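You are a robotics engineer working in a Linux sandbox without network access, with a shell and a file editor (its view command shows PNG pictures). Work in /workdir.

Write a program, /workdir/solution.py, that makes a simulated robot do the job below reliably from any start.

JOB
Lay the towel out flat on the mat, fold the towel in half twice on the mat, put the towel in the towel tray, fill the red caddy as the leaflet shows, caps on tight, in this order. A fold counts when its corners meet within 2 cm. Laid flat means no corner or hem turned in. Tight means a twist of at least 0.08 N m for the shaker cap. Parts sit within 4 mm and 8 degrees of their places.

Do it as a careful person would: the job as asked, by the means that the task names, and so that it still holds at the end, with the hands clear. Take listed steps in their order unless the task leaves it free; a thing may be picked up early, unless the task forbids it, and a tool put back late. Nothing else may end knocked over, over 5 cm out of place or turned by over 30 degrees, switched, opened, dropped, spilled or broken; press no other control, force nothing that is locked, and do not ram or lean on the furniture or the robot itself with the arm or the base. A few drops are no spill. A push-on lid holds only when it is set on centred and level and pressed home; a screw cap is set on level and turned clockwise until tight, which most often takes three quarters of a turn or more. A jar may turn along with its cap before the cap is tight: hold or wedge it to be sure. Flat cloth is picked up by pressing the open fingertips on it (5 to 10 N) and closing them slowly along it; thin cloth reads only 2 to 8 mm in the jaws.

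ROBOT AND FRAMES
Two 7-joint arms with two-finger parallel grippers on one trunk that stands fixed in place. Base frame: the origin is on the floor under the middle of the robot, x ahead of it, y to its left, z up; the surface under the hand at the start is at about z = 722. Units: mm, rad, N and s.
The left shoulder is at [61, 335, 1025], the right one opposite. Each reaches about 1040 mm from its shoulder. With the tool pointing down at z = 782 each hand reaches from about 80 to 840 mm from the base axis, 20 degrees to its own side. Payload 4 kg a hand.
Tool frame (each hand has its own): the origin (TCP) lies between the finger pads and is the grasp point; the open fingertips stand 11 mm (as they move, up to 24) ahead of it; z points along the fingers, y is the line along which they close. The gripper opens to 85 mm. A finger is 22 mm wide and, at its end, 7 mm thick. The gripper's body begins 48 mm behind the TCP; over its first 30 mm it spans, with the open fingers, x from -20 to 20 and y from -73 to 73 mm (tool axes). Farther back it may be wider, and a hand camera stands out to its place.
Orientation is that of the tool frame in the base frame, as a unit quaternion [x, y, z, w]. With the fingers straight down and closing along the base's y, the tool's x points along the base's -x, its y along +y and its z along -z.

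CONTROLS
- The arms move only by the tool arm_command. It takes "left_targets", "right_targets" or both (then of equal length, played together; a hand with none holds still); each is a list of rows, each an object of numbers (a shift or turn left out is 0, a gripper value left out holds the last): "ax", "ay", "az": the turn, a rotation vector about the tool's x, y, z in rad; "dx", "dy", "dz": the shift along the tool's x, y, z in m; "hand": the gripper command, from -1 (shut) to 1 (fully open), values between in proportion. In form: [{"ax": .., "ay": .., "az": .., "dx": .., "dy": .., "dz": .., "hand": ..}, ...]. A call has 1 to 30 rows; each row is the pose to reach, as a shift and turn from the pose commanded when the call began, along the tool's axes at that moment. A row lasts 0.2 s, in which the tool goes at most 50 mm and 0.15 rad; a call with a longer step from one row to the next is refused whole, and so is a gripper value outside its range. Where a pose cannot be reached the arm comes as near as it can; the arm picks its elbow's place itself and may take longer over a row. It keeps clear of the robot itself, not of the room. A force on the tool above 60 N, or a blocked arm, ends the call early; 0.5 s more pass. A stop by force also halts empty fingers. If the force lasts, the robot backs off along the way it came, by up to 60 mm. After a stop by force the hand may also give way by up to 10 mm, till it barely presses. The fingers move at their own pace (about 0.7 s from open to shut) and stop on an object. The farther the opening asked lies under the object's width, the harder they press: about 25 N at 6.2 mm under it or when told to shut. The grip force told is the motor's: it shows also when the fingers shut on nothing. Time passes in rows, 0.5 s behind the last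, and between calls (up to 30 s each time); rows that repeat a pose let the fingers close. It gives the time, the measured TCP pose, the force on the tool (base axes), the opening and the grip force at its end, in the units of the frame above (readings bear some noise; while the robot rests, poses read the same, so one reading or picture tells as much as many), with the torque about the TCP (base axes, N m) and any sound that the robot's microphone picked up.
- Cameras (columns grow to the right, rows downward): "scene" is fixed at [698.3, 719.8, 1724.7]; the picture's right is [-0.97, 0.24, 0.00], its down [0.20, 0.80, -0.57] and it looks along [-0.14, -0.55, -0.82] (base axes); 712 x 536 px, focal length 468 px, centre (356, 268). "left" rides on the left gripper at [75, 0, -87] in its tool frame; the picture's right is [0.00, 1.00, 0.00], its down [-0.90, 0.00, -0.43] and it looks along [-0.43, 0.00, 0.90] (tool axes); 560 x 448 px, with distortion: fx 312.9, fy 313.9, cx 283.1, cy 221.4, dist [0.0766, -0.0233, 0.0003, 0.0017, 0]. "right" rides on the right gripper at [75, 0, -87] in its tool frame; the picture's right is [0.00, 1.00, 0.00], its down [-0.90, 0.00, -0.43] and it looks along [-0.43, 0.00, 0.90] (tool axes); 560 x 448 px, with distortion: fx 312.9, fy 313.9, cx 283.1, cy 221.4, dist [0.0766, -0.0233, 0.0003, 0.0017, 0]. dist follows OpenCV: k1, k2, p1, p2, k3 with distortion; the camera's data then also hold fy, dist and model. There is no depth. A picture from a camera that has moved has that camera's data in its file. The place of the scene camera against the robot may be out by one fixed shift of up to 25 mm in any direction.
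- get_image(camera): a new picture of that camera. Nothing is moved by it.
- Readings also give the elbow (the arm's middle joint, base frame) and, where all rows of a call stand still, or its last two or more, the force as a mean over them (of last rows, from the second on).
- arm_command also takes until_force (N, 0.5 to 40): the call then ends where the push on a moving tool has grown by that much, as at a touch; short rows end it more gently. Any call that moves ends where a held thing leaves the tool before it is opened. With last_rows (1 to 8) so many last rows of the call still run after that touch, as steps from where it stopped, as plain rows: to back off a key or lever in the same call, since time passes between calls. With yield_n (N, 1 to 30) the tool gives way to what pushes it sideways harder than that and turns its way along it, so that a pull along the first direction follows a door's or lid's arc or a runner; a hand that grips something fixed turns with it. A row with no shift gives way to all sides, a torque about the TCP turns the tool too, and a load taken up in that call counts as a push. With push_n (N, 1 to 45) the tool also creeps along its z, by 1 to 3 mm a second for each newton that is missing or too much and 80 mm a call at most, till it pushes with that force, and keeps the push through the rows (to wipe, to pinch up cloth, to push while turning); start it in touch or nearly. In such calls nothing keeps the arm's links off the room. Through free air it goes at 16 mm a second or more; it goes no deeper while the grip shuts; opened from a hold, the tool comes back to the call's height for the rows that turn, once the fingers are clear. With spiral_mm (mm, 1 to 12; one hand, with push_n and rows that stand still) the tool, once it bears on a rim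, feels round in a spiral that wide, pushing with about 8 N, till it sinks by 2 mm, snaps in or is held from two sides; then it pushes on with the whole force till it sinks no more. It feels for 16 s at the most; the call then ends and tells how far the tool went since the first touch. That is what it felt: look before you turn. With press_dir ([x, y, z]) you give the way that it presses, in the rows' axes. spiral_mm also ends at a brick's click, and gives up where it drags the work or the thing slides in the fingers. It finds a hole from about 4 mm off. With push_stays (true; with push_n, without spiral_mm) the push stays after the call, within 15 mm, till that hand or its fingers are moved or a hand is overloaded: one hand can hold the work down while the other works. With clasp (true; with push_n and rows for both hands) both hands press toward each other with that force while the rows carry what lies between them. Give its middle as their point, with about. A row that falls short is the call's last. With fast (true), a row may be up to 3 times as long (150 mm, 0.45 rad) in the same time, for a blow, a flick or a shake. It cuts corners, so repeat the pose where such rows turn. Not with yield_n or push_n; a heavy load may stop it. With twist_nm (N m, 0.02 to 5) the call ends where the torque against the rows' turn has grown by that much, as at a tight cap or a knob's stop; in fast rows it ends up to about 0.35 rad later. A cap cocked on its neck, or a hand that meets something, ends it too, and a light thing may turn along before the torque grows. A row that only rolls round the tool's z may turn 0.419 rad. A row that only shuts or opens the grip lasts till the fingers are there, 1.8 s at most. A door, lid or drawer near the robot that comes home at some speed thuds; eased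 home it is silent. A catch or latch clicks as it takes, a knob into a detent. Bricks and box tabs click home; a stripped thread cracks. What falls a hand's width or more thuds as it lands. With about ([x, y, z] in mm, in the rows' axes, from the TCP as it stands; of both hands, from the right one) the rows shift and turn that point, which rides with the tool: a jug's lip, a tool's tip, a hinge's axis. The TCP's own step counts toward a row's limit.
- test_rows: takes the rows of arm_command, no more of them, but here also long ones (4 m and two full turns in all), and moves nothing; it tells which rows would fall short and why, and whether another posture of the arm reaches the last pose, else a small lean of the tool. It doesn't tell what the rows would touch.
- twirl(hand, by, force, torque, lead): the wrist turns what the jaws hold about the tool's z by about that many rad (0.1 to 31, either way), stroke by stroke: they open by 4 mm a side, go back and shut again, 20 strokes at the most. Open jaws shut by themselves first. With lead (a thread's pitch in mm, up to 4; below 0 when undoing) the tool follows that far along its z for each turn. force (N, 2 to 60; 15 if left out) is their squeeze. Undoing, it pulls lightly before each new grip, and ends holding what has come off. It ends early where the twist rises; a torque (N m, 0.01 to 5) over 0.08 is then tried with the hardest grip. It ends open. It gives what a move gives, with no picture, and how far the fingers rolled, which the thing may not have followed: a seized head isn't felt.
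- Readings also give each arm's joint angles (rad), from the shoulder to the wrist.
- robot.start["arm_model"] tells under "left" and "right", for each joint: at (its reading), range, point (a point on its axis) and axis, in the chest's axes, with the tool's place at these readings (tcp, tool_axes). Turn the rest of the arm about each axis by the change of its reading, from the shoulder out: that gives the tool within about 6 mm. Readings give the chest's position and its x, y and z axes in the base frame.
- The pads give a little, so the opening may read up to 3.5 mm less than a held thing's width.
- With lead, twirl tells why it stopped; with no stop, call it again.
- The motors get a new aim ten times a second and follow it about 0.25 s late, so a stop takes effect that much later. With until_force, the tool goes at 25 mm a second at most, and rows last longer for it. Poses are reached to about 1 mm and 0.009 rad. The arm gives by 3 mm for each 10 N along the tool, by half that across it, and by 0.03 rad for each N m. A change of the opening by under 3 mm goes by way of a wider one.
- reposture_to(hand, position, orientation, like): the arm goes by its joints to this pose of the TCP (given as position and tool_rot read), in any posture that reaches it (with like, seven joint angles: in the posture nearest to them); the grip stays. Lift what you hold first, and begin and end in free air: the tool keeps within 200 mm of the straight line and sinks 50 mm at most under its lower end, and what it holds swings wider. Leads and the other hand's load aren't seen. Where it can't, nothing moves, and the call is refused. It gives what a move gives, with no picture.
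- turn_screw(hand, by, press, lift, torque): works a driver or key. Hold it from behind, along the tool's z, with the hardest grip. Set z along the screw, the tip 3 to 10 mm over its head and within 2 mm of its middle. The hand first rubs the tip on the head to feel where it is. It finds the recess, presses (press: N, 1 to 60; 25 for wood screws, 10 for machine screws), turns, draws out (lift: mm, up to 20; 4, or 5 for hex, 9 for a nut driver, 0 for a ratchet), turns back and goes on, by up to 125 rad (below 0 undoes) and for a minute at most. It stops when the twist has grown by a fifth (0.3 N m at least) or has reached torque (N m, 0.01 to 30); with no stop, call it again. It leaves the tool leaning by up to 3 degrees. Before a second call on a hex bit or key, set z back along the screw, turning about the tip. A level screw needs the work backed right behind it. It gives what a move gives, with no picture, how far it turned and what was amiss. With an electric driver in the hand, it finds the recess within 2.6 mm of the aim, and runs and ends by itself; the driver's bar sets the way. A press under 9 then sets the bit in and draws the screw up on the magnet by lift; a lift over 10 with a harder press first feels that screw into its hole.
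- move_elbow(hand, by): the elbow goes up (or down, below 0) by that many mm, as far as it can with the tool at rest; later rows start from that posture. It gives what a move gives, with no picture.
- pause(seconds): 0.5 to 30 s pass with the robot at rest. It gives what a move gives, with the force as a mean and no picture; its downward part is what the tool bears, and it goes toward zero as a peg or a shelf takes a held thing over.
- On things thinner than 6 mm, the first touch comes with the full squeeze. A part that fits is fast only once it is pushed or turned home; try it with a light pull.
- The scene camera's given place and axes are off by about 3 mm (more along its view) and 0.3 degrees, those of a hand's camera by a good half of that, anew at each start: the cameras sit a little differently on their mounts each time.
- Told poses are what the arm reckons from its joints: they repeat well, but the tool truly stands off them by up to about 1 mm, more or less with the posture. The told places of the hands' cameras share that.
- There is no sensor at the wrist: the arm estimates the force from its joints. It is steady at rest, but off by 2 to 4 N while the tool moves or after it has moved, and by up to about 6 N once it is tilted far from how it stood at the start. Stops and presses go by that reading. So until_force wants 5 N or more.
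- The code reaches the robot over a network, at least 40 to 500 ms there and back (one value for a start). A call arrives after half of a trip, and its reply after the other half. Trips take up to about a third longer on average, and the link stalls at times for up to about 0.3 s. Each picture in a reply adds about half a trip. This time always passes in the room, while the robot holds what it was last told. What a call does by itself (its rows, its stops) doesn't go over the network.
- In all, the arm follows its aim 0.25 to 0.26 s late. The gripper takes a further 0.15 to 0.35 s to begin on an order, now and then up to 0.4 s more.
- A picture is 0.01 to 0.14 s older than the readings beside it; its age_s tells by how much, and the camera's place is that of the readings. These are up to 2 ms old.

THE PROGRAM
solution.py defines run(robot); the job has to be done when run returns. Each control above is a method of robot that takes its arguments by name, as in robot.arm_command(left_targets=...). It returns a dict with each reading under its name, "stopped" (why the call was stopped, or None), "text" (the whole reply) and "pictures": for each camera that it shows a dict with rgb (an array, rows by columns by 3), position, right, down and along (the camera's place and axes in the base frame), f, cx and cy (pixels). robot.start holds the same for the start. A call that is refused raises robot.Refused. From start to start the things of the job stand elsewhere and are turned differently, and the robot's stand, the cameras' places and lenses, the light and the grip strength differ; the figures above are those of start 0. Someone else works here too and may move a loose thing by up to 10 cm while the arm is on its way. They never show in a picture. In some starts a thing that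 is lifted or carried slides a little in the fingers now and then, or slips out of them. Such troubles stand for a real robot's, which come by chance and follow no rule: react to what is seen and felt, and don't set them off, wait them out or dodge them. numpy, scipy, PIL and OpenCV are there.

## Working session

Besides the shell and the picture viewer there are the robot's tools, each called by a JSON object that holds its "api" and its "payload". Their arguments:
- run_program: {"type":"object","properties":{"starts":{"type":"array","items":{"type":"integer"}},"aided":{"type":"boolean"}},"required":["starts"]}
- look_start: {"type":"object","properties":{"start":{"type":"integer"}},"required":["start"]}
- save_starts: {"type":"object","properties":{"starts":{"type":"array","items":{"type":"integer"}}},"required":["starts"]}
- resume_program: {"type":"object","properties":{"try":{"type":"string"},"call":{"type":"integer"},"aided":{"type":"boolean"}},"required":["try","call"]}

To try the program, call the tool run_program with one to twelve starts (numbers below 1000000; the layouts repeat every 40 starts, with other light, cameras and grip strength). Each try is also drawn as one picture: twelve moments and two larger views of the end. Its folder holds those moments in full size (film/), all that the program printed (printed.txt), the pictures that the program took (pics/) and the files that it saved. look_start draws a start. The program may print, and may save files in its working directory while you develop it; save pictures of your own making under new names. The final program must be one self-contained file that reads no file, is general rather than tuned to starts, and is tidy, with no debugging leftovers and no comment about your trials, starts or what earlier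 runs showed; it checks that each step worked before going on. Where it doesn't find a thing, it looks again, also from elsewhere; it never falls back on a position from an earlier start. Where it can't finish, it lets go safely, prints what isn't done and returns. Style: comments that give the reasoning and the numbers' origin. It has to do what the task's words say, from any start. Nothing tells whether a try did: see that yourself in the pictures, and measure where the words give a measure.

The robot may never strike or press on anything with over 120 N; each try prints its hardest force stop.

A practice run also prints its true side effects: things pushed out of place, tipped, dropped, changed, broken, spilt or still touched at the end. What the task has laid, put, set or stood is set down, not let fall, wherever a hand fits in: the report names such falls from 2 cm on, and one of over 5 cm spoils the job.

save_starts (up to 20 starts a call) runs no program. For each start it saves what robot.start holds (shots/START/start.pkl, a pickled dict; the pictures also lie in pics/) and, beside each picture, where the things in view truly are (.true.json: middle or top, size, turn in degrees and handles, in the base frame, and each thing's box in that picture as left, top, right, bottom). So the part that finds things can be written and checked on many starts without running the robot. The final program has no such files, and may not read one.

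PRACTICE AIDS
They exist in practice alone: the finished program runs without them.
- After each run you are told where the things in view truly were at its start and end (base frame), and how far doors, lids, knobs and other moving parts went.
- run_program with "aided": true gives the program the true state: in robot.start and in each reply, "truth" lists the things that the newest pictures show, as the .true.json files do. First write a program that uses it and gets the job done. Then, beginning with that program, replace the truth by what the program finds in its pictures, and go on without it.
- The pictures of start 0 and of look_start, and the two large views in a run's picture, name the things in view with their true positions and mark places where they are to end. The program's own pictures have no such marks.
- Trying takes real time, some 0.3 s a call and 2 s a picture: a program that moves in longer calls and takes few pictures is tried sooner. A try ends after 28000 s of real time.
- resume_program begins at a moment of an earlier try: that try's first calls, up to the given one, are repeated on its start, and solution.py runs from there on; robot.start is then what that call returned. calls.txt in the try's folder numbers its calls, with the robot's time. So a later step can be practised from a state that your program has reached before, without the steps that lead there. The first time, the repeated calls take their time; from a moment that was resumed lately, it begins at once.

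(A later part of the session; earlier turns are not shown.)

```bash
cd /workdir; cat src/b_view.py src/c_table.py
```

```text
class View:
    """One picture with the geometry of its camera."""

    def __init__(self, picture):
        self.rgb = np.asarray(picture["rgb"], np.float32)
        self.origin = vec(*picture["position"])
        axes = np.array([picture[k] for k in ("right", "down", "along")], float)
        u, _, vt = np.linalg.svd(axes)
        self.axes = u @ vt
        self.matrix = np.array([[picture["f"], 0.0, picture["cx"]],
                                [0.0, picture.get("fy", picture["f"]), picture["cy"]], [0.0, 0.0, 1.0]])
        self.dist = np.array(picture.get("dist", np.zeros(5)), float)
        self.height, self.width = self.rgb.shape[:2]
        self.last_row = 420.0       # below this the gripper, or what it holds, is in the way

    def corrected(self, error):
        """The same picture with the camera shifted (mm) and turned (mm at 300 mm) in its own axes."""
        view = copy.copy(self)
        view.origin, view.axes = self.origin + error[:3] @ self.axes, turn(error[3:] / 300.0) @ self.axes
        return view

    def project(self, points):
        """Pixels of base-frame points; points behind the camera land far outside the picture."""
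        local = (np.asarray(points, float) - self.origin) @ self.axes.T
        depth = np.maximum(local[..., 2], 1e-3)
        x, y = np.clip(local[..., 0] / depth, -1.6, 1.6), np.clip(local[..., 1] / depth, -1.6, 1.6)
        k1, k2, p1, p2, k3 = self.dist
        r2 = x * x + y * y
        radial = 1.0 + np.minimum(r2, 1.6) * (k1 + np.minimum(r2, 1.6) * (k2 + np.minimum(r2, 1.6) * k3))
        u = x * radial + 2 * p1 * x * y + p2 * (r2 + 2 * x * x)
        v = y * radial + p1 * (r2 + 2 * y * y) + 2 * p2 * x * y
        return np.stack([u * self.matrix[0, 0] + self.matrix[0, 2],
                         v * self.matrix[1, 1] + self.matrix[1, 2]], -1)

    def rays(self, pixels):
        pixels = np.asarray(pixels, np.float64).reshape(-1, 1, 2)
        flat = cv2.undistortPoints(pixels, self.matrix, self.dist).reshape(-1, 2)
        rays = np.c_[flat, np.ones(len(flat))] @ self.axes
        return rays / np.linalg.norm(rays, axis=1, keepdims=True)

    def on_plane(self, pixels, z):
        rays = self.rays(pixels)
        return self.origin + rays * ((z - self.origin[2]) / np.minimum(rays[:, 2], -1e-3))[:, None]

    def colours(self):
        return colours_of(self.rgb)

    def towel_mask(self):
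        """Yellow pixels in or near a broad yellow patch. The room's yellow posts are under 17 pixels wide."""
        def disc(size):
            return cv2.getStructuringElement(cv2.MORPH_ELLIPSE, (size, size))
        yellow = (yellowness(cv2.GaussianBlur(self.rgb, (0, 0), 0.8)) > 0).astype(np.uint8)
        return cv2.dilate(yellow & cv2.dilate(cv2.erode(yellow, disc(17)), disc(81)), np.ones((3, 3)))

    def colours_at(self, points):
        """The colour in which the picture shows each point, and whether it shows it at all."""
        pixels = self.project(points)
        seen = ~self.hidden(pixels)
        u, v = (np.where(seen, pixels[..., i] + 0.5, 0.0).astype(int) for i in (0, 1))
        return np.where(seen, self.colours[v, u], OTHER_COLOUR), seen

    def hidden(self, pixels):
        """Where a hand's camera sees nothing of the table: past its border or behind the open fingers."""
        u, v = pixels[..., 0], pixels[..., 1]
        fingers = (v > 252.0) & (np.abs(u - self.matrix[0, 2]) > 98.0)
        return (u < 2.0) | (u > self.width - 3.0) | (v < 2.0) | (v > self.last_row) | fingers


def yellowness(rgb):
    """Above 0 on yellow: red and green about equal, and both well over blue. Overexposed yellow pales."""
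    r, g, b = rgb[..., 0], rgb[..., 1], rgb[..., 2]
    over_blue = 0.76 * g + 0.8 * np.maximum(g - 215.0, 0.0) - b - 4.0
    return np.minimum(np.minimum(over_blue, 3.0 * (g - 0.66 * r)), 3.0 * (1.16 * r - g))


def contours_of(score, least=30.0):
    """Outer borders of the regions where a picture of scores is above 0, to a third of a pixel,
    the largest first."""
    fine = cv2.resize(cv2.GaussianBlur(score, (0, 0), 0.6), None, fx=3, fy=3, interpolation=cv2.INTER_LINEAR)
    found = cv2.findContours((fine > 0).astype(np.uint8), cv2.RETR_EXTERNAL, cv2.CHAIN_APPROX_NONE)[0]
    found = sorted((c for c in found if cv2.contourArea(c) > 9 * least), key=cv2.contourArea, reverse=True)
    return [(c[:, 0] - 1.0) / 3.0 for c in found]


def area_of(polygon):
    return 0.5 * float(np.sum(polygon[:, 0] * np.roll(polygon[:, 1], -1) - polygon[:, 1] * np.roll(polygon[:, 0], -1)))


def resampled(polygon, step):
    """A closed line with evenly spaced points, anticlockwise."""
    polygon = ndimage.uniform_filter1d(polygon, 3, axis=0, mode="wrap")
    closed = np.vstack([polygon, polygon[:1]])[::1 if area_of(polygon) > 0 else -1]
    along = np.r_[0.0, np.cumsum(np.linalg.norm(np.diff(closed, axis=0), axis=1))]
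    marks = np.arange(0.0, along[-1], step)
    return np.stack([np.interp(marks, along, closed[:, i]) for i in (0, 1)], 1)


def tips_of(line, span, widest):
    """Indices of the outward points of an anticlockwise line whose angle, taken `span` points to
    either side, is under `widest`."""
    before, after = np.roll(line, span, 0) - line, np.roll(line, -span, 0) - line
    angle = np.arctan2(after[:, 0] * before[:, 1] - after[:, 1] * before[:, 0], np.sum(after * before, 1))
    angle = angle % (2 * np.pi)
    return np.flatnonzero((angle < widest) & (angle == ndimage.minimum_filter1d(angle, span + 1, mode="wrap")))


def fit_line(points):
    """A point and the direction of the line through most of the points; outliers lose their weight."""
    weights = np.ones(len(points))
    for _ in range(6):
        middle = weights @ points / weights.sum()
        along = np.linalg.svd((points - middle) * np.sqrt(weights)[:, None], full_matrices=False)[2][0]
        weights = 1.0 / (1.0 + ((points - middle) @ left_of(along) / 1.5) ** 2)
    return middle, along * np.sign(along @ (points[-1] - points[0]) + 1e-9)


def crossing(a, b):
    """Where two lines, each a point and a direction, cross."""
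    return a[0] + a[1] * ((b[0] - a[0]) @ left_of(b[1])) / (a[1] @ left_of(b[1]))


def carve(views, points):
    """Those points that no picture shows beside the towel and all but one show on it. Far things
    that are yellow too shift between the pictures, and so drop out."""
    seen = np.zeros(len(points), int)
    for view in views:
        mask, pixels = view.towel_mask, view.project(points)
        u, v = (np.clip(np.round(pixels[:, i]).astype(int), 0, n - 1) for i, n in ((0, view.width), (1, view.height)))
        on = (mask[v, u] > 0) & (np.abs(pixels - np.c_[u, v]).max(1) < 1.0)
        keep = on | view.hidden(pixels)
        points, seen = points[keep], (seen + on)[keep]
    return points[seen >= max(len(views) - 1, min(len(views), 2))]


def grid(low, high, step):
    return np.stack(np.meshgrid(*(np.arange(a, b, step) for a, b in zip(low, high)), indexing="ij"), -1).reshape(-1, len(low))


class Chart:
    """A level window on the table. x grows with the row and y with the column."""

    def __init__(self, low, high, step):
        self.low, self.step = vec(*low), step
        self.xy = np.stack(np.meshgrid(np.arange(low[0], high[0], step), np.arange(low[1], high[1], step),
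                                       indexing="ij"), -1)

    def sample(self, view, image, z):
        """A picture's values on the plane at height z, and where that plane is seen."""
        pixels = view.project(np.dstack([self.xy, np.full(self.xy.shape[:2], z)])).astype(np.float32)
        return cv2.remap(image, pixels[..., 0], pixels[..., 1], cv2.INTER_LINEAR), ~view.hidden(pixels)


def find_mat(views):
    """The middle of the blue mat. Its edges are where the share of blue drops, so things on it don't matter."""
    chart = Chart((150.0, -450.0), (1050.0, 550.0), 3.0)
    blue = np.zeros(chart.xy.shape[:2], bool)
    for view in views:
        r, b = view.rgb[..., 0], view.rgb[..., 2]
        score, seen = chart.sample(view, 0.8 * b - r - 8.0, MAT_Z)
        blue |= seen & (score > 0)
    labels, count = ndimage.label(ndimage.binary_opening(blue, iterations=3))
    if count == 0:
        return None
    blue = labels == 1 + np.argmax(np.bincount(labels.ravel())[1:])
    ends = [np.flatnonzero(blue.sum(axis) > 90.0 / chart.step)[[0, -1]] for axis in (1, 0)]
    ends = chart.low[:, None] + np.array(ends) * chart.step
    return ends.mean(1) if np.all(np.abs(ends[:, 1] - ends[:, 0] - MAT_SIZE) < 40.0) else None


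def rim_of(centre, yaw, more=0.0, count=12):
    """Points along each of the four sides of the tray's rim, `more` mm further out."""
    along = np.linspace(-0.85, 0.85, count)
    sides = [np.c_[np.full(count, a), along] for a in (-1, 1)] + [np.c_[along, np.full(count, a)] for a in (-1, 1)]
    return centre + np.array(sides) * (TRAY_SIZE / 2 + more) @ turn(UP * yaw)[:2, :2].T


def find_tray(view, near):
    """The tray's middle and the heading of its long side, or None. Its rim is lighter than the
    table on all four sides, which no other edge in view is."""
    chart = Chart(near - 330.0, near + 330.0, 1.5)
    light, seen = chart.sample(view, np.log(view.rgb.mean(2) + 10.0), TRAY_TOP)

    def best(centres, yaws, play):
        rim = ndimage.maximum_filter(light, play)
        found = []
        for yaw in yaws:
            on, off = (tuple(np.moveaxis(np.clip((centres[:, None, None] + rim_of(0.0, yaw, more) - chart.low) / chart.step + 0.5,
                                                 0, len(light) - 1).astype(int), -1, 0)) for more in (0.0, play + 4.0))
            sides = np.mean(np.clip(rim[on] - light[off], -0.2, 0.5) * seen[off], 2)
            scores = sides.min(1) + sides.mean(1)
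            found.append((scores.max() / 2, centres[scores > scores.max() - 0.02].mean(0), yaw))
        return max(found, key=lambda find: find[0])
    _, centre, yaw = best(grid(near - 150.0, near + 150.0, 6.0), np.arange(-1.57, 1.57, 0.05), 5)
    score, centre, yaw = best(grid(centre - 9.0, centre + 9.0, 1.0), yaw + np.arange(-0.06, 0.061, 0.01), 1)
    return (centre, float(wrap(yaw, np.pi))) if score > 0.12 else None
```

```bash
cd /workdir; sed -n 1,420p src/d_towel.py
```

```text
class Outline:
    """The towel's border as one picture shows it, anticlockwise with a point every 2 mm."""

    def __init__(self, view, near=None, z=MAT_Z + 2.0):
        lines = [view.on_plane(c, z)[:, :2] for c in contours_of(yellowness(view.rgb), 300.0)]
        # The roll of hazard tape is yellow too, but covers less than half of this area.
        lines = [line for line in lines if abs(area_of(line)) > 6000.0
                 and (near is None or np.linalg.norm(line - near, axis=1).min() < 300.0)]
        if not lines:
            raise Setback("the towel isn't in view")
        self.points = resampled(lines[0], 2.0)
        self.cut = view.hidden(view.project(np.c_[self.points, np.full(len(self.points), z)]))
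        self.area = area_of(self.points)
        self.middle = self.points.mean(0)

    def tips(self):
        return [i for i in tips_of(self.points, 12, 2.25) if not self.cut[i]]

    def stretch(self, index, first, last):
        """The points from `first` to `last` mm along the border from point `index`; below 0 goes backward."""
        steps = np.arange(first, last, 2.0 * np.sign(last)) / 2.0
        return self.points[(index + steps.astype(int)) % len(self.points)]

    def marks(self):
        """Indices of the points farthest out toward the corners of the smallest enclosing rectangle."""
        along = np.radians(cv2.minAreaRect(self.points.astype(np.float32))[2])
        return [int(np.argmax(self.points @ heading(along + np.pi / 4 + k * np.pi / 2))) for k in range(4)]

    def quad(self):
        """The corners at which the lines along the four sides cross."""
        count, lines = len(self.points), []
        for a, b in zip(self.marks, np.roll(self.marks, -1)):
            lines.append(fit_line(self.points[np.arange(a + 6, a + max((b - a) % count - 6, 12)) % count]))
        return np.array([crossing(lines[k - 1], lines[k]) for k in range(4)])

    def side(self, way, corners=None):
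        """The two corners, anticlockwise, of the side that faces `way`."""
        corners = self.quad if corners is None else corners
        return max(zip(corners, np.roll(corners, -1, 0)), key=lambda ends: -left_of(unit(ends[1] - ends[0])) @ way)

    def size(self):
        """The lengths of the two sides along x and of the two along y."""
        return [[norm(np.subtract(*self.side(way * sign))) for sign in (1.0, -1.0)] for way in (LEFT, AHEAD)]

    def flaw(self, way):
        """The widest gap between the quad and the border on the half that faces `way`. A corner or a
        hem that is turned in leaves one."""
        frame = resampled(np.repeat(self.quad, 3, 0), 3.0)
        frame = np.vstack([frame, self.quad])
        frame = frame[(frame - self.middle) @ way > 0.0]
        return float(np.linalg.norm(frame[:, None] - self.points, axis=2).min(1).max())

    def mismatch(self, way, depth, width):
        """How far the corners of a towel that is folded toward `way` lie apart at the most. Folded
        truly it is `depth` deep and `width` wide. A layer that reaches further does so at the other's
        cost, so that counts twice."""
        a, b = self.side(way)
        along = unit(b - a)
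        across, deep = (self.points - (a + b) / 2) @ along, (self.points - a) @ left_of(along)
        sideways = max(np.ptp(across[deep > 0.7 * depth]) - width, 0.0) if deep.max() > 0.8 * depth else depth
        return max(float(np.hypot(2.0 * (deep[across * sign > 0.25 * width].max(initial=0.0) - depth), sideways))
                   for sign in (1.0, -1.0))


def inward(hand, lean):
    """Fingers swung toward the other arm and a little ahead, the camera outside and below."""
    way = -SIDE[hand] * 1.3
    return tool(way + np.pi, heading(way) * lean)


class Cloth:
    """What the hands do with cloth, wherever it lies."""

    def __init__(self, arms):
        self.arms = arms

    def tip(self, hand):
        pos, rot = self.arms.pose(hand)
        return pos + rot[:, 2] * FINGERTIP

    def holds(self, hand):
        return 0.6 < self.arms.width(hand) < 25.0       # empty jaws read up to 0.4 mm, a single layer about 1.5

    def check_hold(self, hands):
        for hand in hands:
            if not self.holds(hand):
                raise Setback("the %s hand doesn't hold the towel" % hand)

    def holding(self, hand, tip, yaw, lean=(0.0, 0.0), way=None, room=0.0):
        """The pose with the fingertips' lower edge at `tip`; they are 22 mm wide. The fingers lean further
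        along `way` (else away from the shoulder) as far as the reach demands, also `room` mm back along them."""
        kin = self.arms.kin[hand]
        way = unit((tip - kin.shoulder)[:2]) if way is None else way
        for more in sorted(np.arange(-1.3, 1.31, 0.05), key=abs):
            rot = tool(yaw, lean + way * more)
            pos = tip + UP * 11.0 * abs(rot[2, 0]) - rot[:, 2] * FINGERTIP
            if all(kin.reaches(pos - rot[:, 2] * back, rot) for back in (0.0, room)):
                return pos, rot
        raise Setback("the %s hand can't reach the towel at %s" % (hand, np.round(tip)))

    def pinching(self, hand, xy, yaw, splay=0.0, z=MAT_Z):
        """The pose for a pinch. The fingers lean only about the line they close along, so that both
        tips meet the mat."""
        return self.holding(hand, at(xy, z + 2.0), yaw, heading(yaw) * splay, heading(yaw), 60.0)

    def pinch(self, poses, shifts=None, opening=PINCH_OPENING, push=7.0):
        """Presses open fingertips on the cloth and shuts them slowly. shifts: how a hand moves per mm
        that a finger closes."""
        arms, widths = self.arms, np.r_[opening, opening, np.linspace(opening, 0.0, 6), 0.0, 0.0]
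        arms.travel({h: (p - r[:, 2] * 55.0, r) for h, (p, r) in poses.items()}, {h: opening for h in poses})
        if not arms.move_both({h: (p + UP * 10.0, r) for h, (p, r) in poses.items()}, step=5.0, until_force=14.0):
            raise Setback("the fingers met something hard above the towel")
        arms.move_both(poses, step=5.0)
        arms.play({h: [(at(p[:2] + (shifts[h] * (opening - w) / 2 if shifts else 0.0), arms.pos(h)[2]), r) for w in widths]
                   for h, (p, r) in poses.items()}, {h: widths for h in poses}, push_n=push)
        self.check_hold(poses)

    def pinch_layers(self, hand, xy, along, lean):
        """A pinch of two layers, with the fingers swung toward `along` by `lean`. It is wide, so that the
        ridge grows tall before the jaws meet it, and the tips stay in place although they come forward."""
        arms, widths = self.arms, np.r_[80.0, 80.0, np.linspace(80.0, 0.0, 8), 0.0, 0.0]
        pos, rot = self.holding(hand, at(xy, MAT_Z + 3.0), angle_of(along), along * lean)
        path = [(pos + rot[:, 2] * (FINGERTIP - tips_ahead(w)), rot) for w in widths]
        arms.travel({hand: (path[0][0] + UP * 50.0, rot)}, {hand: widths[0]})
        arms.move(hand, path[0][0] + UP * 8.0, step=8.0, until_force=14.0)
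        arms.move(hand, path[0][0], step=4.0)
        arms.play({hand: path}, {hand: widths}, push_n=9.0, press_dir=(rot.T @ -UP).tolist())
        self.check_hold([hand])

    def unpinch(self, shifts, slack):
        """The pinch backward: pressing on, the fingers spread the gathered cloth again and draw it
        `slack` mm further."""
        arms, opening = self.arms, PINCH_OPENING + 4.0
        widths = np.r_[0.0, 0.0, 0.0, np.linspace(0.0, opening, 6), opening, opening]
        arms.play({h: [(arms.pos(h) + at(shift, 0.0) * w * (0.5 + slack / opening), arms.pose(h)[1]) for w in widths]
                   for h, shift in shifts.items()}, {h: widths for h in shifts}, push_n=5.0)

    def rise(self, hands, by):
        """Up, and back toward the shoulder where an outstretched arm has no room to go straight up."""
        arms, goals = self.arms, {}
        for hand in hands:
            pos, rot = arms.pose(hand)
            back = at(unit((arms.kin[hand].shoulder - pos)[:2]), 0.0)
            ends = [pos + UP * by + back * d for d in (0.0, 15.0, 30.0, 60.0, 90.0)]
            goals[hand] = (next((p for p in ends if arms.kin[hand].reaches(p, rot)), ends[-1]), rot)
        arms.move_both(goals)

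    def sweep(self, stations, step=35.0):
        """The hands through stations (each a pose per hand) without a halt, in step, holding the towel."""
        arms, paths = self.arms, {h: [] for h in stations[0]}
        for station in stations:
            starts = {h: path[-1] if path else arms.pose(h) for h, path in paths.items()}
            rows = max(len(arms.line(h, *station[h], step, starts[h])) for h in paths)
            for h in paths:
                paths[h] += arms.line(h, *station[h], step, starts[h], rows)
        if not arms.play(paths) and any(norm(arms.pos(h) - path[-1][0]) > 8.0 for h, path in paths.items()):
            raise Setback("the arms stopped short with the towel")
        self.check_hold(paths)

    def edge_carrier(self, way, leans):
        """A function that gives both hands' poses for a place of the held edge's middle and a height. The
        edge is turned square to `way` by the given share. leans(z): how each hand's fingers lean there."""
        half = (self.tip("left") - self.tip("right"))[:2] / 2
        spin = wrap(angle_of(left_of(way)) - angle_of(half), np.pi)
        yaws = {h: yaw_and_lean(self.arms.pose(h)[1])[0] for h in HANDS}

        def station(xy, z, share=1.0):
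            spun = turn(UP * spin * share)[:2, :2]
            return {h: self.holding(h, at(xy + spun @ half * SIDE[h], MAT_Z + z), yaws[h] + spin * share, lean)
                    for h, lean in zip(HANDS, leans(z))}
        return station

    def between_tips(self):
        return (self.tip("left") + self.tip("right"))[:2] / 2

    def lay_down(self, end, way, hang, leans):
        """Lifts the held fold till the towel hangs `hang` mm long, and lays it down traveling along `way`,
        so that the middle between the fingertips comes to `end`. The way is 75 mm longer than the
        towel and begins shallow: that draws the hems out behind, where they would else curl under."""
        centre, station, first = self.between_tips(), self.edge_carrier(way, leans), end - way * (hang + 75.0)
        self.sweep([station(centre, 50.0, 0.0), station(centre, hang + 35.0, 0.0)], 30.0)
        self.sweep([station((centre + first) / 2, hang + 40.0, 0.5), station(first, hang + 22.0)], 30.0)
        self.sweep([station(first + way * 5.0, hang + 12.0), station(first + way * 95.0, hang - 35.0),
                    station(end - way * 55.0, 45.0), station(end - way * 25.0, 14.0)], 25.0)
        self.sweep([station(end - way * 12.0, 8.0), station(end, 4.0)], 8.0)
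        self.release(way, 44.0)

    def release(self, way, opening):
        """Opens while going on along `way`, so that the rear finger stays put and pushes no layer back."""
        arms, widths = self.arms, np.linspace(0.0, opening, 5)
        arms.play({h: [(arms.pos(h) + at(way * w / 2, w / 10), arms.pose(h)[1]) for w in widths] for h in HANDS},
                  {h: widths for h in HANDS})
        self.rise(HANDS, 90.0)


class Towel(Cloth):
    """Spreads, folds and stows the towel with both hands."""

    def __init__(self, arms, mat):
        super().__init__(arms)
        self.mat = mat
        # Parts may stand on the mat's left, so the towel's lane runs along the mat's right edge.
        self.lane = mat[1] - MAT_SIZE[1] / 2 + TOWEL[1] / 2 + 20.0
        # Nearer than this the hands would crowd the trunk.
        self.near = max(mat[0] - MAT_SIZE[0] / 2 + 15.0, 317.0)
        self.place = vec(self.near + TOWEL[0] / 2, self.lane)   # the flat towel's middle
        self.hub = vec(590.0, self.lane)    # where both arms reach high and low
        self.tried = []

    def park(self, hand):
        return vec(430.0, self.lane + SIDE[hand] * 380.0, 1080.0), tool(0.0)

    def survey(self, centre, distance, hand="left", z=MAT_Z + 2.0):
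        """The whole outline from above."""
        arms = self.arms
        for _ in range(3):
            # From the side the left camera has the towel's length across its picture.
            yaw = 0.0 if hand == "right" else -np.pi / 2 if centre[1] < self.mat[1] else None
            arms.travel({hand: arms.look_pose(hand, at(centre, z), distance, yaw, 135.0),
                         OTHER[hand]: self.park(OTHER[hand])}, {h: FULL_OPEN for h in HANDS})
            outline = Outline(arms.look(hand), centre, z)
            if not outline.cut.any():
                break
            centre, distance = outline.middle, min(distance + 70.0, 640.0)
        return outline

    def put_down(self):
        """Lowers what the hands hold onto the near part of the lane and lets go."""
        arms, spot = self.arms, vec(self.near + 130.0, self.lane - 20.0)
        holders = [h for h in HANDS if self.holds(h)]
        for hand in HANDS:
            if hand not in holders:
                if arms.pos(hand)[2] < 850.0:
                    self.rise([hand], 120.0)
                arms.travel({hand: self.park(hand)}, {hand: FULL_OPEN})
        if not holders:
            return
        if min(arms.pos(h)[2] for h in holders) > MAT_Z + 90.0:
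            half = np.clip(norm(arms.pos("left") - arms.pos("right")) / 2 - 10.0, 80.0, 170.0) * (len(holders) - 1)
            for xy, z in ((spot + AHEAD * 110.0, max(arms.pos(holders[0])[2] - 280.0, 880.0)), (spot, MAT_Z + 45.0)):
                arms.travel({h: self.holding(h, at(xy + LEFT * SIDE[h] * half, z), *yaw_and_lean(inward(h, 0.5)))
                             for h in holders})
        arms.grip(holders, 60.0)
        self.rise(holders, 130.0)

    # From a heap to a towel held by a short edge.

    def lift_heap(self, outline, obstacles, floor=MAT_Z):
        """The left hand takes the heap near its rim, since a towel hung by its rim has one clearly
        lowest corner. Places where it has missed before count as worse."""
        arms, shoulder = self.arms, self.arms.kin["left"].shoulder[:2]
        inner = [p + left_of(unit(q - p)) * 22.0 for p, q in zip(outline.points[::4], np.roll(outline.points, -4, 0)[::4])]
        polygon = outline.points.astype(np.float32)
        inner = [p for p in inner if cv2.pointPolygonTest(polygon, tuple(map(float, p)), True) > 19.0] or [outline.middle]

        def cost(xy):
            nearest = np.linalg.norm(obstacles[:, :2] - xy, axis=1).min(initial=1e3)
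            return (norm(xy - shoulder) + 0.7 * abs(xy[1] - outline.middle[1]) + 3.0 * max(70.0 - nearest, 0.0)
                    + sum(200.0 for p in self.tried if norm(p - xy) < 45.0))
        for xy, aside in itertools.product(sorted(inner, key=cost), (0.0, 0.7, -0.7)):
            yaw = angle_of(xy - shoulder) + aside
            try:
                pos, rot = self.pinching("left", xy, yaw, z=floor)
            except Setback:
                continue
            if all(hand_clearance(pos - rot[:, 2] * back, rot, 60.0, obstacles) > 8.0 for back in (0.0, 40.0, 80.0)):
                break
        else:
            raise Setback("the hand has no room at the towel")
        self.tried.append(xy)
        arms.travel({"left": (pos - rot[:, 2] * 130.0, rot)}, {"left": 60.0})
        self.pinch({"left": (pos, rot)}, opening=60.0)
        # Up over the heap's middle, so that the towel peels off and sweeps over nothing beside it.
        middle = (xy + outline.middle) / 2
        self.sweep([{"left": self.holding("left", at(p, z), yaw)} for p, z in
                    ((xy, 830.0), (middle, 980.0), (0.75 * middle + 0.25 * self.hub, 1180.0))])
        arms.travel({"left": (at(self.hub, HANG_Z), inward("left", 1.2))})
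        self.check_hold(["left"])

    def lowest_point(self, views):
        """The towel's point that is lowest as seen from the line between the cameras: all pictures
        show that same point, so its place is sharp."""
        origin = views[0].origin
        level = at(unit(self.hub - origin[:2]), 0.0)

        def elevation(points):
            return (points[:, 2] - origin[2]) / ((points - origin) @ level)
        points = carve(views, grid(at(self.hub - 150.0, HANG_Z - 540.0), at(self.hub + 150.0, HANG_Z - 100.0), 4.0))
        if len(points) < 200:
            raise Setback("the hanging towel isn't in view")
        # Specks that hang free of the towel aren't part of it.
        cells = np.round((points - points.min(0)) / 4.0).astype(int)
        solid = np.zeros(cells.max(0) + 1, bool)
        solid[tuple(cells.T)] = True
        labels = ndimage.label(ndimage.binary_dilation(solid), np.ones((3, 3, 3)))[0][tuple(cells.T)]
        points = points[labels == np.argmax(np.bincount(labels))]
        rough = points[np.argmin(elevation(points))]
        points = np.vstack([rough, carve(views, grid(rough - 21.0, rough + 21.0, 1.5))])
        return np.median(points[elevation(points) < elevation(points).min() + 0.008], axis=0)

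    def lowest_corner(self, taker, guess):
        """Three pictures from side by side, with the camera a little under the corner."""
        arms, rot = self.arms, inward(taker, 1.5)
        camera_z = guess - 12.0
        for _ in range(3):
            views = []
            for side in (0.0, -70.0, 70.0):
                pos = at(self.hub, camera_z + 69.0) - rot[:, 2] * 190.0 + rot[:, 1] * side
                arms.travel({taker: (pos, rot)}, {taker: FULL_OPEN})
                views.append(arms.look(taker))
            try:
                tip = self.lowest_point(views)
            except Setback:     # a towel that is still folded hangs short
                camera_z, tip = min(camera_z + 130.0, HANG_Z - 150.0), None
                continue
            if -30.0 < tip[2] - camera_z < 45.0:
                break
            camera_z = max(tip[2] - (20.0 if tip[2] > camera_z else 40.0), 900.0)
        if tip is None:
            raise Setback("the hanging towel isn't in view")
        return tip

    def take_lowest_corner(self, taker, guess):
        arms, rot = self.arms, inward(taker, 1.5)
        for attempt in range(3):
            tip = self.lowest_corner(taker, guess)
            guess = tip[2]
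            goal = tip + UP * (15.0 + 3.0 * attempt) + rot[:, 2] * 3.0
            arms.play({taker: arms.route(taker, [(goal - rot[:, 2] * 100.0, rot), (goal, rot)], 30.0)})
            arms.grip(taker, 0.0)
            if self.holds(taker):
                return
            arms.move(taker, goal - rot[:, 2] * 100.0, grip=FULL_OPEN)
        raise Setback("the fingers missed the towel's lowest corner")

    def find_diagonal(self):
        """Hand over hand to the lowest corner, till the hands hold opposite corners. Those are 500 mm
        apart and the long edge is only 400, so the taut length tells. Returns a width just short of it."""
        arms, holder, guess = self.arms, "left", HANG_Z - 335.0

        def level(width):
            return {h: (at(self.hub + vec(-40.0, SIDE[h] * width / 2), 1220.0), inward(h, 0.8)) for h in HANDS}
        for handover in range(7):
            taker = OTHER[holder]
            self.take_lowest_corner(taker, guess)
            apart = norm(arms.pos("left") - arms.pos("right"))
            # Level first, so that an end which is let go doesn't fall over the other hand.
            arms.move_both(level(max(apart - 15.0, 160.0)))
            # The first grip is a pinch beside the rim, which would leave its corner bunched.
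            if handover and apart > 365.0 and all(self.holds(h) for h in HANDS):
                arms.move_both(level(520.0), step=7.0, until_force=6.0)
                width = norm(arms.pos("left") - arms.pos("right")) - 7.0
                if all(self.holds(h) for h in HANDS) and width > 440.0:
                    return width
            if not self.holds(taker):
                taker, holder = holder, taker
            arms.move_both(level(max(0.6 * apart, 160.0)))
            arms.grip(holder, 60.0)
            arms.travel({holder: (at(self.hub + vec(-60.0, SIDE[holder] * 280.0), 1120.0), inward(holder, 1.2)),
                         taker: (at(self.hub, HANG_Z), inward(taker, 1.2))})
            holder, guess = taker, HANG_Z - 418.0
            self.check_hold([holder])
        raise Setback("the hands didn't get to opposite corners")

    def corner_grasp(self, hand, tip, along, inside):
        """A pinch beside a corner, closing along the edge. The inner finger stays put while the outer
        one gathers the corner, so the edge between the hands isn't strained."""
        xy = tip + (along + inside) * CORNER_INSET + along * (PINCH_OPENING / 2 - 4.0)
        return self.pinching(hand, xy, wrap(angle_of(left_of(along)) + 0.8, np.pi) - 0.8)    # about 0 or -pi/2

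    def change_to_edge(self, width):
        """Held by its diagonal, the towel hangs as two triangles. Their tips are drawn out on the
        mat, and the right hand changes to the one that shares a short edge with the left hand's corner."""
        arms = self.arms
        y, x = self.lane - 20.0, max(self.mat[0] - 200.0, 380.0)

        def held(x, left, right):
            return {h: (vec(x, y + SIDE[h] * width / 2, z), inward(h, 0.5)) for h, z in zip(HANDS, (left, right))}
        self.sweep([held(x + 250.0, 1000.0, 1000.0)], 45.0)
        self.sweep([held(x + 215.0, 945.0, 945.0), held(x + 60.0, 850.0, 830.0), held(x, 840.0, 795.0)], 30.0)
        arms.grip("right", 50.0)
        self.rise(["right"], 130.0)
        # In a 295 x 395 mm towel that corner lies 177 mm along the diagonal and 236 mm off it.
        expected = vec(x + 160.0, y + width / 2 - 165.0)
        arms.travel({"right": arms.look_pose("right", at(expected, MAT_Z), 300.0, 0.5)}, {"right": FULL_OPEN})
        outline = Outline(arms.look("right"), expected)
        tips = [i for i in outline.tips() if norm(outline.points[i] - expected) < 110.0]
        if not tips:
            raise Setback("the towel's third corner isn't in view")
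        index = max(tips, key=lambda i: outline.points[i] @ vec(0.85, 0.5))
        along = fit_line(outline.stretch(index, 10.0, 70.0))[1]
        self.pinch({"right": self.corner_grasp("right", outline.points[index], along, left_of(along))}, {"right": along})
        arms.move("right", (arms.pos("right") + arms.pos("left")) / 2 + vec(40.0, -70.0, 60.0))

    # Laying it flat.

    def draw_flat(self, way, width, first=False):
        """Hangs the towel by the held edge and draws it over the mat along `way`: the held edge leads, and
        the drag straightens the rest. At the first pass the left hand has its corner by the very tip,
        taken in the air, and only lets go."""
        arms = self.arms
        hang, across, yaw = (TOWEL[0], LEFT, 0.0) if way[0] else (TOWEL[1], -AHEAD, -np.pi / 2)
        # Behind each other, the near hand leans to pass under the far arm.
        aloft = {"left": vec(0.3, 0.0 if way[0] else -0.5), "right": vec(0.3 if way[0] else 0.0, 0.0)}
        pinched, drag = (["right"], 0.0) if first else (HANDS, 60.0)
        end = self.place + LEFT * 20.0 * first + way * (hang / 2 - CORNER_INSET)
        # Where the towel is hung: clear of the trunk, and within both arms' reach.
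        hung = (np.clip(end[0] - way[0] * 400.0, 380.0, 620.0) - end[0]) * way[0] if way[0] else -hang / 2

        def held(along, z, width, leans=None):
            return {h: self.holding(h, at(end + way * along + across * SIDE[h] * width / 2, MAT_Z + z), yaw,
                                    leans[h] if leans else aloft[h] * (z > 100.0 or not way[0]),
                                    heading(yaw) if h in pinched and z < 100.0 else None) for h in HANDS}
        self.sweep([held(hung, 0.63 * hang, width - 12.0), held(hung, hang + 35.0, width - 4.0)], 45.0)
        # A taut edge lets the towel hang without pleats.
        arms.move_both(held(hung, hang + 35.0, 262.0 if first else width + 35.0), step=4.0, until_force=6.0)
```

```bash
cd /workdir; sed -n 420,540p src/d_towel.py; cat dev/tdbg.py dev/dbg.py dev/e20.py dev/e38.py dev/mk.sh dev/sum.sh
```

```text
        arms.move_both(held(hung, hang + 35.0, 262.0 if first else width + 35.0), step=4.0, until_force=6.0)
        width = norm(self.tip("left") - self.tip("right")) - 5.0
        leans = {h: yaw_and_lean(rot)[1] for h, (_, rot) in held(0.0, 3.0, width + 60.0).items()}
        start = -hang - (60.0 if way[0] else 40.0)
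        self.sweep([held(start, hang + 5.0, width)], 30.0)
        # The hem first brushes the mat, which turns it back. Coming down steeply it would curl under.
        self.sweep([held(start + 8.0, hang - 12.0, width), held(start + 50.0, hang - 38.0, width),
                    held(start + 110.0, hang - 115.0, width),
                    held(-drag - 70.0, 55.0, width, leans), held(-drag, 26.0, width, leans)], 30.0)
        # Landing inward lays the tips that stick out of the pinches outward.
        self.sweep([held(-drag, 13.0, width - 10.0, leans), held(-drag, 3.0, width - 24.0, leans)], 8.0)
        if first:
            arms.grip("left", 50.0)
        self.unpinch({h: across * SIDE[h] for h in pinched}, 15.0)
        if drag:    # the pressed fingertips draw out what has turned under at the held edge
            arms.play({h: arms.line(h, arms.pos(h) + at(way * drag, 0.0), step=20.0) for h in HANDS}, push_n=5.0)
        self.rise(HANDS, 110.0)

    def take_edge(self, outline, way):
        """Pinches both corners of the edge that faces `way`. Of a long edge, the left hand takes the near one."""
        right, left = sorted(outline.side(way, outline.points[outline.marks]), key=lambda p: p @ (LEFT - AHEAD))
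        if norm(left - right) < TOWEL[1] - 40.0:    # any nearer, and the hands would meet
            raise Setback("the towel's edge is turned in too far")
        along = unit(left - right)
        inside = left_of(along) * -np.sign(left_of(along) @ way)
        self.pinch({"right": self.corner_grasp("right", right, along, inside),
                    "left": self.corner_grasp("left", left, -along, inside)}, {"right": along, "left": -along})
        self.rise(HANDS, 120.0)

    def lay_flat(self):
        """From the hanging heap to a flat towel; returns its outline."""
        self.change_to_edge(self.find_diagonal())
        self.draw_flat(AHEAD, 194.0, first=True)    # the short edge less what the two grips have gathered
        return self.smooth()

    def smooth(self):
        """Further passes till the towel is flat. What hangs free comes out clean, so each pass holds an edge
        that is clean already. A corner that hanging hasn't freed is caught in itself, and is taken in hand."""
        end, before, crosswise = 1.0, {1.0: 0.0, -1.0: 0.0}, False
        for passes_left in range(6, -1, -1):
            outline = self.survey(self.place, 480.0)
            (lengths, widths), flaws = outline.size(), {e: outline.flaw(AHEAD * e) for e in (1.0, -1.0)}
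            if min(lengths) > TOWEL[0] - 9.0 and max(abs(w - TOWEL[1]) for w in widths) < 9.0 and max(flaws.values()) < 7.0:
                return outline
            narrow = min(widths) < TOWEL[1] - 30.0 or outline.area < 0.8 * np.prod(TOWEL)
            if not passes_left or (narrow and crosswise) or lengths[1] < TOWEL[0] - 30.0:
                raise Setback("the towel doesn't lie flat")
            # The twist in the left hand's first grip often leaves the whole left edge turned over.
            crosswise = narrow
            if not crosswise:
                caught = flaws[-end] > 7.0 and abs(flaws[-end] - before[-end]) < 4.0
                end, before = -end if caught else min(flaws, key=lambda e: flaws[e] + 6.0 * (e == end)), flaws
            way = -LEFT if crosswise else AHEAD * end
            self.take_edge(outline, way)
            self.draw_flat(way, norm(self.tip("left") - self.tip("right")) - 2.0)

    # Folding.

    def fold_first(self, flat, tolerance):
        """Each hand pinches the middle of a long side, and the fold line rises as a ridge. Lifted, the two
        halves hang side by side, and their corners meet by themselves. Returns the outline."""
        ends = {h: np.mean(flat.side(LEFT * SIDE[h]), 0) - AHEAD * 2.3 for h in HANDS}
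        out = {h: unit(ends[h] - ends[OTHER[h]]) for h in HANDS}
        self.pinch({h: self.pinching(h, ends[h] - out[h] * 14.0, angle_of(out[h])) for h in HANDS})
        leans = [yaw_and_lean(self.arms.pose(h)[1])[1] for h in HANDS]
        # For the next fold the left hand lies flat before the hems, its wrist 355 mm from the towel's middle. That
        # wrist needs to be 200 mm ahead of the trunk's axis and 95 mm to its right, so the towel is laid askew.
        way = heading(max((self.lane + 95.0) / 330.0, 0.0))
        middle = vec(560.0, self.lane + 25.0 * way[1])
        hang = (TOWEL[0] - PINCH_OPENING) / 2 + 2.5     # a pinch gathers half its opening of each half
        self.lay_down(middle + way * (hang - 100.0), way, hang, lambda z: leans)
        once = self.survey(middle, 380.0)
        if once.mismatch(way, 199.0, 296.0) > tolerance:
            raise Setback("the corners don't meet after the first fold")
        return once

    def fold_second(self, once, tray, tolerance):
        """The same along y, so that the fold ends facing the tray. The hands work one behind the other,
        so they splay; aloft the near one also leans to pass under the far arm. Returns the outline."""
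        near, far = (np.mean(once.side(AHEAD * sign), 0) for sign in (-1.0, 1.0))
        along, end = unit(far - near), vec(max(tray[0][0], 490.0), self.mat[1] - 140.0)
        self.pinch_layers("left", near + along * 22.0, along, 1.0)
        self.pinch_layers("right", far - along * 26.0, along, -0.22)
        self.lay_down(end, -LEFT, 110.0, lambda z: (vec(0.6, -0.3 * (z > 60.0)), vec(-0.22, 0.0)))
        twice = self.survey(end + LEFT * 45.0, 330.0)
        if twice.mismatch(-LEFT, 148.0, 200.0) > tolerance:
            raise Setback("the corners don't meet after the second fold")
        return twice

    # Into the tray.

    def take_fold(self, folded, band, leans):
        """Both hands take the second fold, where all layers are joined. The inner finger pins the towel
        `band` mm from it. The outer one, tilted lower, scoops the fold up against it. The near hand
        goes first and then leans out of the other's way."""
        near, far = folded.side(-LEFT)
        along, opening, tilt = unit(far - near), band + 14.0, 0.2
        inside = left_of(along)
        for hand, corner, lean in zip(HANDS, (near, far), leans):
            toward = along * SIDE[hand]
            tip = at(corner + toward * 20.0 + inside * (band - opening / 2), MAT_Z + 2.0 + tilt * opening / 2)
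            yaw = angle_of(-toward)
            self.pinch({hand: self.holding(hand, tip, yaw, inside * tilt, toward, 60.0)}, {hand: inside}, opening, 8.0)
            self.sweep([{hand: self.holding(hand, self.tip(hand) + UP * 7.0, yaw, lean)}])

    def stow(self, folded, tray):
        """Draws the towel by its fold over the tray's rim, like a sledge. It stays nearly level all the
        way, so its layers hardly slide. Returns its outline in the tray."""
        way, band = -left_of(heading(tray[1])), 26.0
        # The tray is 75 mm longer than the folded towel, so its far part does where the near one crowds the trunk.
        centre = tray[0] + left_of(way) * np.clip(450.0 - tray[0][0], 0.0, 18.0)
        leans = (vec(0.2, -0.6), vec(-0.15, 0.0))
        self.take_fold(folded, band, leans)
        station = self.edge_carrier(way, lambda z: leans)
        # The rim stands 105 mm before the middle and 24 mm high; the fingertips pass 26 mm above it.
        self.sweep([station(self.between_tips() + way * 25.0, 25.0, 0.3), station(centre - way * 135.0, 50.0),
                    station(centre - way * 80.0, 50.0), station(centre + way * 5.0, 42.0),
                    station(centre + way * (80.0 - band), 12.0)], 20.0)
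        self.release(way, 30.0)
        return self.survey(centre, 330.0, "right", TRAY_FLOOR + 4.0)
import traceback,json
trace(Towel,'lift_heap','find_diagonal','change_to_edge','draw_flat','take_edge','pinch_layers','take_fold','put_down','lay_down')
trace(Kit,'set_aside','calibrate')
def own(): return np.array(TRUTH['towel']['own_corners'])
def state():
    C=own(); d=sorted(norm(C[i]-C[j]) for i in range(4) for j in range(i)); e=sorted(norm((C[i]-C[j])[:2]) for i in range(4) for j in range(i))
    return 'd3',R0(d),'d2',R0([e[1],e[-1]]),TRUTH['towel']['lies_open'],round(TRUTH['towel']['top_z']-722)
ORDER=[0,1,2,3]
def stack():
    C=own(); d=max(norm(a-b) for a in C for b in C)
    if d>200:
        right=sorted(np.argsort(C[:,1])[:2],key=lambda i:-C[i,2]); left=[min((j for j in range(4) if j not in right),key=lambda j:abs(norm(FLAT[0][j]-FLAT[0][i])-295)) for i in right]
        far=[FLAT[0][i][0]>FLAT[0][:,0].mean() for i in right]
        if far[0]: right=right[::-1]; left=left[::-1]
        ORDER[:]=[right[0],right[1],left[1],left[0]]
        return ['pairs',R0((C[left[1]]-C[left[0]])[:2]),R0((C[right[1]]-C[right[0]])[:2])]
    C=C[ORDER]; return [round(d),str(R0(C[:,:2]-C[:,:2].mean(0))).replace(', ',','),'dz',R0(np.ptp(C[:,2])),'top',round(TRUTH['towel']['top_z']-722)]
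FLAT=[None]
_sv=Towel.survey
def _survey(self,centre,distance,*a,**k):
    o=_sv(self,centre,distance,*a,**k)
    if distance==480.0: FLAT[0]=own()
    if distance==480.0: log('R flat',R0(np.ravel(o.size())),R0([o.flaw(AHEAD),o.flaw(-AHEAD)]),round(o.area/120000,3),*state()[4:],'err',R0([np.linalg.norm(o.quad-c[:2],axis=1).min() for c in own()]))
    else: log('R seen',int(distance),R0(np.ravel(o.size())),*(stack() if distance<400 and FLAT[0] is not None else state()))
    DUMP.append(dict(n=_N[0],distance=distance,points=o.points.tolist(),own=own().tolist(),order=[int(i) for i in ORDER],top=TRUTH['towel']['top_z'])); json.dump(DUMP,open('outl.json','w'))
    return o
DUMP=[]
Towel.survey=_survey
_mm=Outline.mismatch
def _mis(self,way,depth,width):
    r=_mm(self,way,depth,width); log('R mis',round(r),R0([depth,width])); return r
Outline.mismatch=_mis
_pl=Towel.pinch_layers
def _plw(self,hand,*a,**k):
    _pl(self,hand,*a,**k); self.arms.picture(hand); log('R w',hand,self.arms.width(hand))
Towel.pinch_layers=_plw
def setup(robot):
    A=Arms(robot); views=[]
    for x in (420,720):
        A.travel({'left':A.look_pose('left',vec(x,330,MAT_Z),540,0.0),'right':A.look_pose('right',vec(x,-170,MAT_Z),540,0.0)})
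        views+=[A.look(h) for h in HANDS]
    mat=find_mat(views); T=Towel(A,mat); K=Kit(A,mat)
    K.caddy=find_caddy(views)
    near=mat+vec(-90,-395); A.travel({'right':A.look_pose('right',at(near,TRAY_TOP),520,0.0,135.0)}); tray=find_tray(A.look('right'),near+(30,-20))
    log('R tray',tray and (R0(tray[0]-near),round(tray[1],2)))
    A.travel({'right':T.park('right')})
    if K.caddy is None: K.scan()
    if K.caddy is not None: K.calibrate()
    return A,T,K,Outline(views[2],z=735.0).middle,(near,0.0)
def run(robot):
    try: body(robot)
    except Exception: log('R EXC',traceback.format_exc()[-300:].replace('\n','|'))
def resumed(robot):
    s=dict(robot.start); s.update(robot.pause(seconds=0.5)); s['pictures']={}
    for h in HANDS+('scene',):
        r=robot.get_image(camera=h); s['pictures'][h]=r['pictures'][h]
        for t in r.get('truth') or []: TRUTH[t['name']]=t
    robot.start=s; A=Arms(robot); return A,Towel(A,vec(*TRUTH['mat']['top'][:2]))
def variant():
    k=int(open('/workdir/dev/counter.txt').read()); open('/workdir/dev/counter.txt','w').write(str(k+1)); return k


import time as _time
_play=Arms.play
_T0=_time.time()
_LOG=open('log.txt','w')
TRUTH={}
def log(*a):
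    print(*a,file=_LOG,flush=True)
def R0(v): return np.round(np.asarray(v,float)).astype(int).tolist()
def R1(v): return np.round(np.asarray(v,float),1).tolist()
_N=[0]
def _dplay(self,paths,grips=None,**o):
    ok=_play(self,paths,grips,**o)
    s=' '.join('%s %s>%s w%.1f F%s'%(h[0],R0(p[-1][0]),R0(self.last[h+'_position']),self.width(h),R0(self.last[h+'_contact_force'])) for h,p in paths.items())
    ex=[l for l in self.last['text'].split('\n') if ':' not in l[:30] or 'sound' in l or 'heard' in l or 'stopped' in l]
    ex=[l.replace('approached as far as the arm can','')[:200] for l in ex if 'joints allow' not in l]
    log('  [%.0f|%.0f] n%d'%(self.last['time'],_time.time()-_T0,max(len(p) for p in paths.values())),s.replace(', ',','),o or '',ex or '')
    return ok
Arms.play=_dplay
def _dpic(self,camera):
    r=self.robot.get_image(camera=camera)
    for t in r.get('truth') or []: TRUTH[t['name']]=t
    t=truth_of(r,'towel'); _N[0]+=1
    log('  pic',_N[0],camera,*(['T',str(R0(t['own_corners'])).replace(', ',','),t['lies_open'],t['top_z']] if t and _TOWEL[0] else []))
    return r['pictures'][camera]
_TOWEL=[True]
Arms.picture=_dpic
_rep=Arms.reposture
def _drep(self,hand,pos,rot):
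    q=self.last[hand+'_joint angles']; ok=_rep(self,hand,pos,rot); log('  reposture',hand,R0(pos),q,'>',self.last[hand+'_joint angles'],ok); return ok
Arms.reposture=_drep
def truth_of(rep,name):
    for t in rep.get('truth') or []:
        if t['name']==name: return t
def _short(r):
    if isinstance(r,np.ndarray): return R1(r) if r.size<13 else 'array%s'%(r.shape,)
    if isinstance(r,float): return round(r,2)
    if isinstance(r,(list,tuple)): return [_short(x) for x in r][:8]
    if isinstance(r,dict): return {k:_short(v) for k,v in r.items()}
    if isinstance(r,(bool,int,str,np.bool_,type(None))): return r
    return getattr(r,'name',type(r).__name__)
def trace(cls,*names):
    for n in names:
        def mk(f,n):
            def g(self,*a,**k):
                log('>',n,*[_short(x) for x in a if not callable(x)])
                r=f(self,*a,**k); log('<',n,_short(r)); return r
            return g
        setattr(cls,n,mk(getattr(cls,n),n))
def body(robot):
    A,T,K,heap,tray=setup(robot); log('R mat',R0(T.mat))
    done=0
    for k in range(4):
        try:
            o=T.survey(heap,420.0,z=735.0)
            T.lift_heap(o,np.zeros((0,3)))
            o=T.stow(T.fold_second(T.fold_first(T.lay_flat(),60.0),tray,60.0),tray); o.mismatch(-LEFT,148.0,200.0); return
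        except Setback as e:
            log('R SETBACK',e); T.put_down(); heap=vec(T.near+190,T.lane)
def snap(A,w,cam='left'):
    A.picture(cam); C=own()[ORDER]; t=(Cloth(A).tip('left')); log('R',w,'tip',R0(t),str(R0(C-(0,0,722))).replace(', ',','),'top',round(TRUTH['towel']['top_z']-722),[A.width(h) for h in HANDS])
def scoop(T,hand,xy,inside,yaw,band,dh,push,gap=7.0):
    A=T.arms; op=band+gap
    def pose(w,z=None):
        tilt=min(dh/(w+7.0),0.16); p,r=T.holding(hand,at(xy+inside*(band-w/2),MAT_Z+2.0+dh/2),yaw,inside*tilt,heading(yaw),60.0)
        return (p if z is None else at(p,z)),r
    p,r=pose(op); A.travel({hand:(p+UP*40,r)},{hand:op}); A.move(hand,p+UP*6,step=8.0)
    A.move(hand,p,step=4.0)
    ws=np.r_[op,op,op,np.linspace(op,0,8),0,0]; z=A.pos(hand)[2]
    A.play({hand:[pose(w,z) for w in ws]},{hand:ws},push_n=push)
def body(robot):
    A,T=resumed(robot); ORDER[:]=json.load(open('/workdir/runs/073_start11/outl.json'))[-1]['order']; FLAT[0]=own()
    o=Outline(A.look('left')); k=variant(); band,dh,gap=[(44.0,2.2,7.0),(54.0,0.0,-7.0)][k]
    near,far=o.side(-LEFT); u=unit(far-near); n=left_of(u)
    T.check_hold=lambda h:None
    scoop(T,'left',near+u*16,n,angle_of(u),band,dh,10.0,gap); snap(A,'L')
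    leans=(vec(0.3,-0.45),vec(-0.22,0.0))
    T.sweep([{'left':T.holding('left',T.tip('left')+UP*7,0.0,leans[0])}])
    scoop(T,'right',far-u*20,n,angle_of(u),band,dh,10.0,gap); snap(A,'R','right')
    st=T.edge_carrier(n,lambda z:leans); c=T.between_tips(); L=296-2*band
    T.sweep([st(c+n*0.12*L,40.0)],20.0); snap(A,'up')
    T.sweep([st(c+n*0.3*L,68.0),st(c+n*0.5*L,80.0)],20.0); snap(A,'mid')
    T.sweep([st(c+n*0.75*L,60.0),st(c+n*0.93*L,28.0),st(c+n*L,12.0)],20.0); snap(A,'down')
    T.release(n,60.0); snap(A,'end'); T.survey(c+n*170,330.0)
cd /workdir; cat src/[a-y]_*.py dev/dbg.py "$@" > solution.py; python3 -m py_compile solution.py && echo built
cd /workdir; date; n=${2:-$(ls runs | tail -1 | cut -d_ -f1)}; for d in runs/${n}_*; do echo "== ${d#runs/} $(grep -o '^  \[[0-9|]*\]' $d/log.txt | tail -1) $(grep -c reposture $d/log.txt)rp $(grep -c 'out of reach' $d/log.txt)oor"; grep -E "${1:-^R}" $d/log.txt | cut -c1-${3:-150} | sed 's/, /,/g'; done
```

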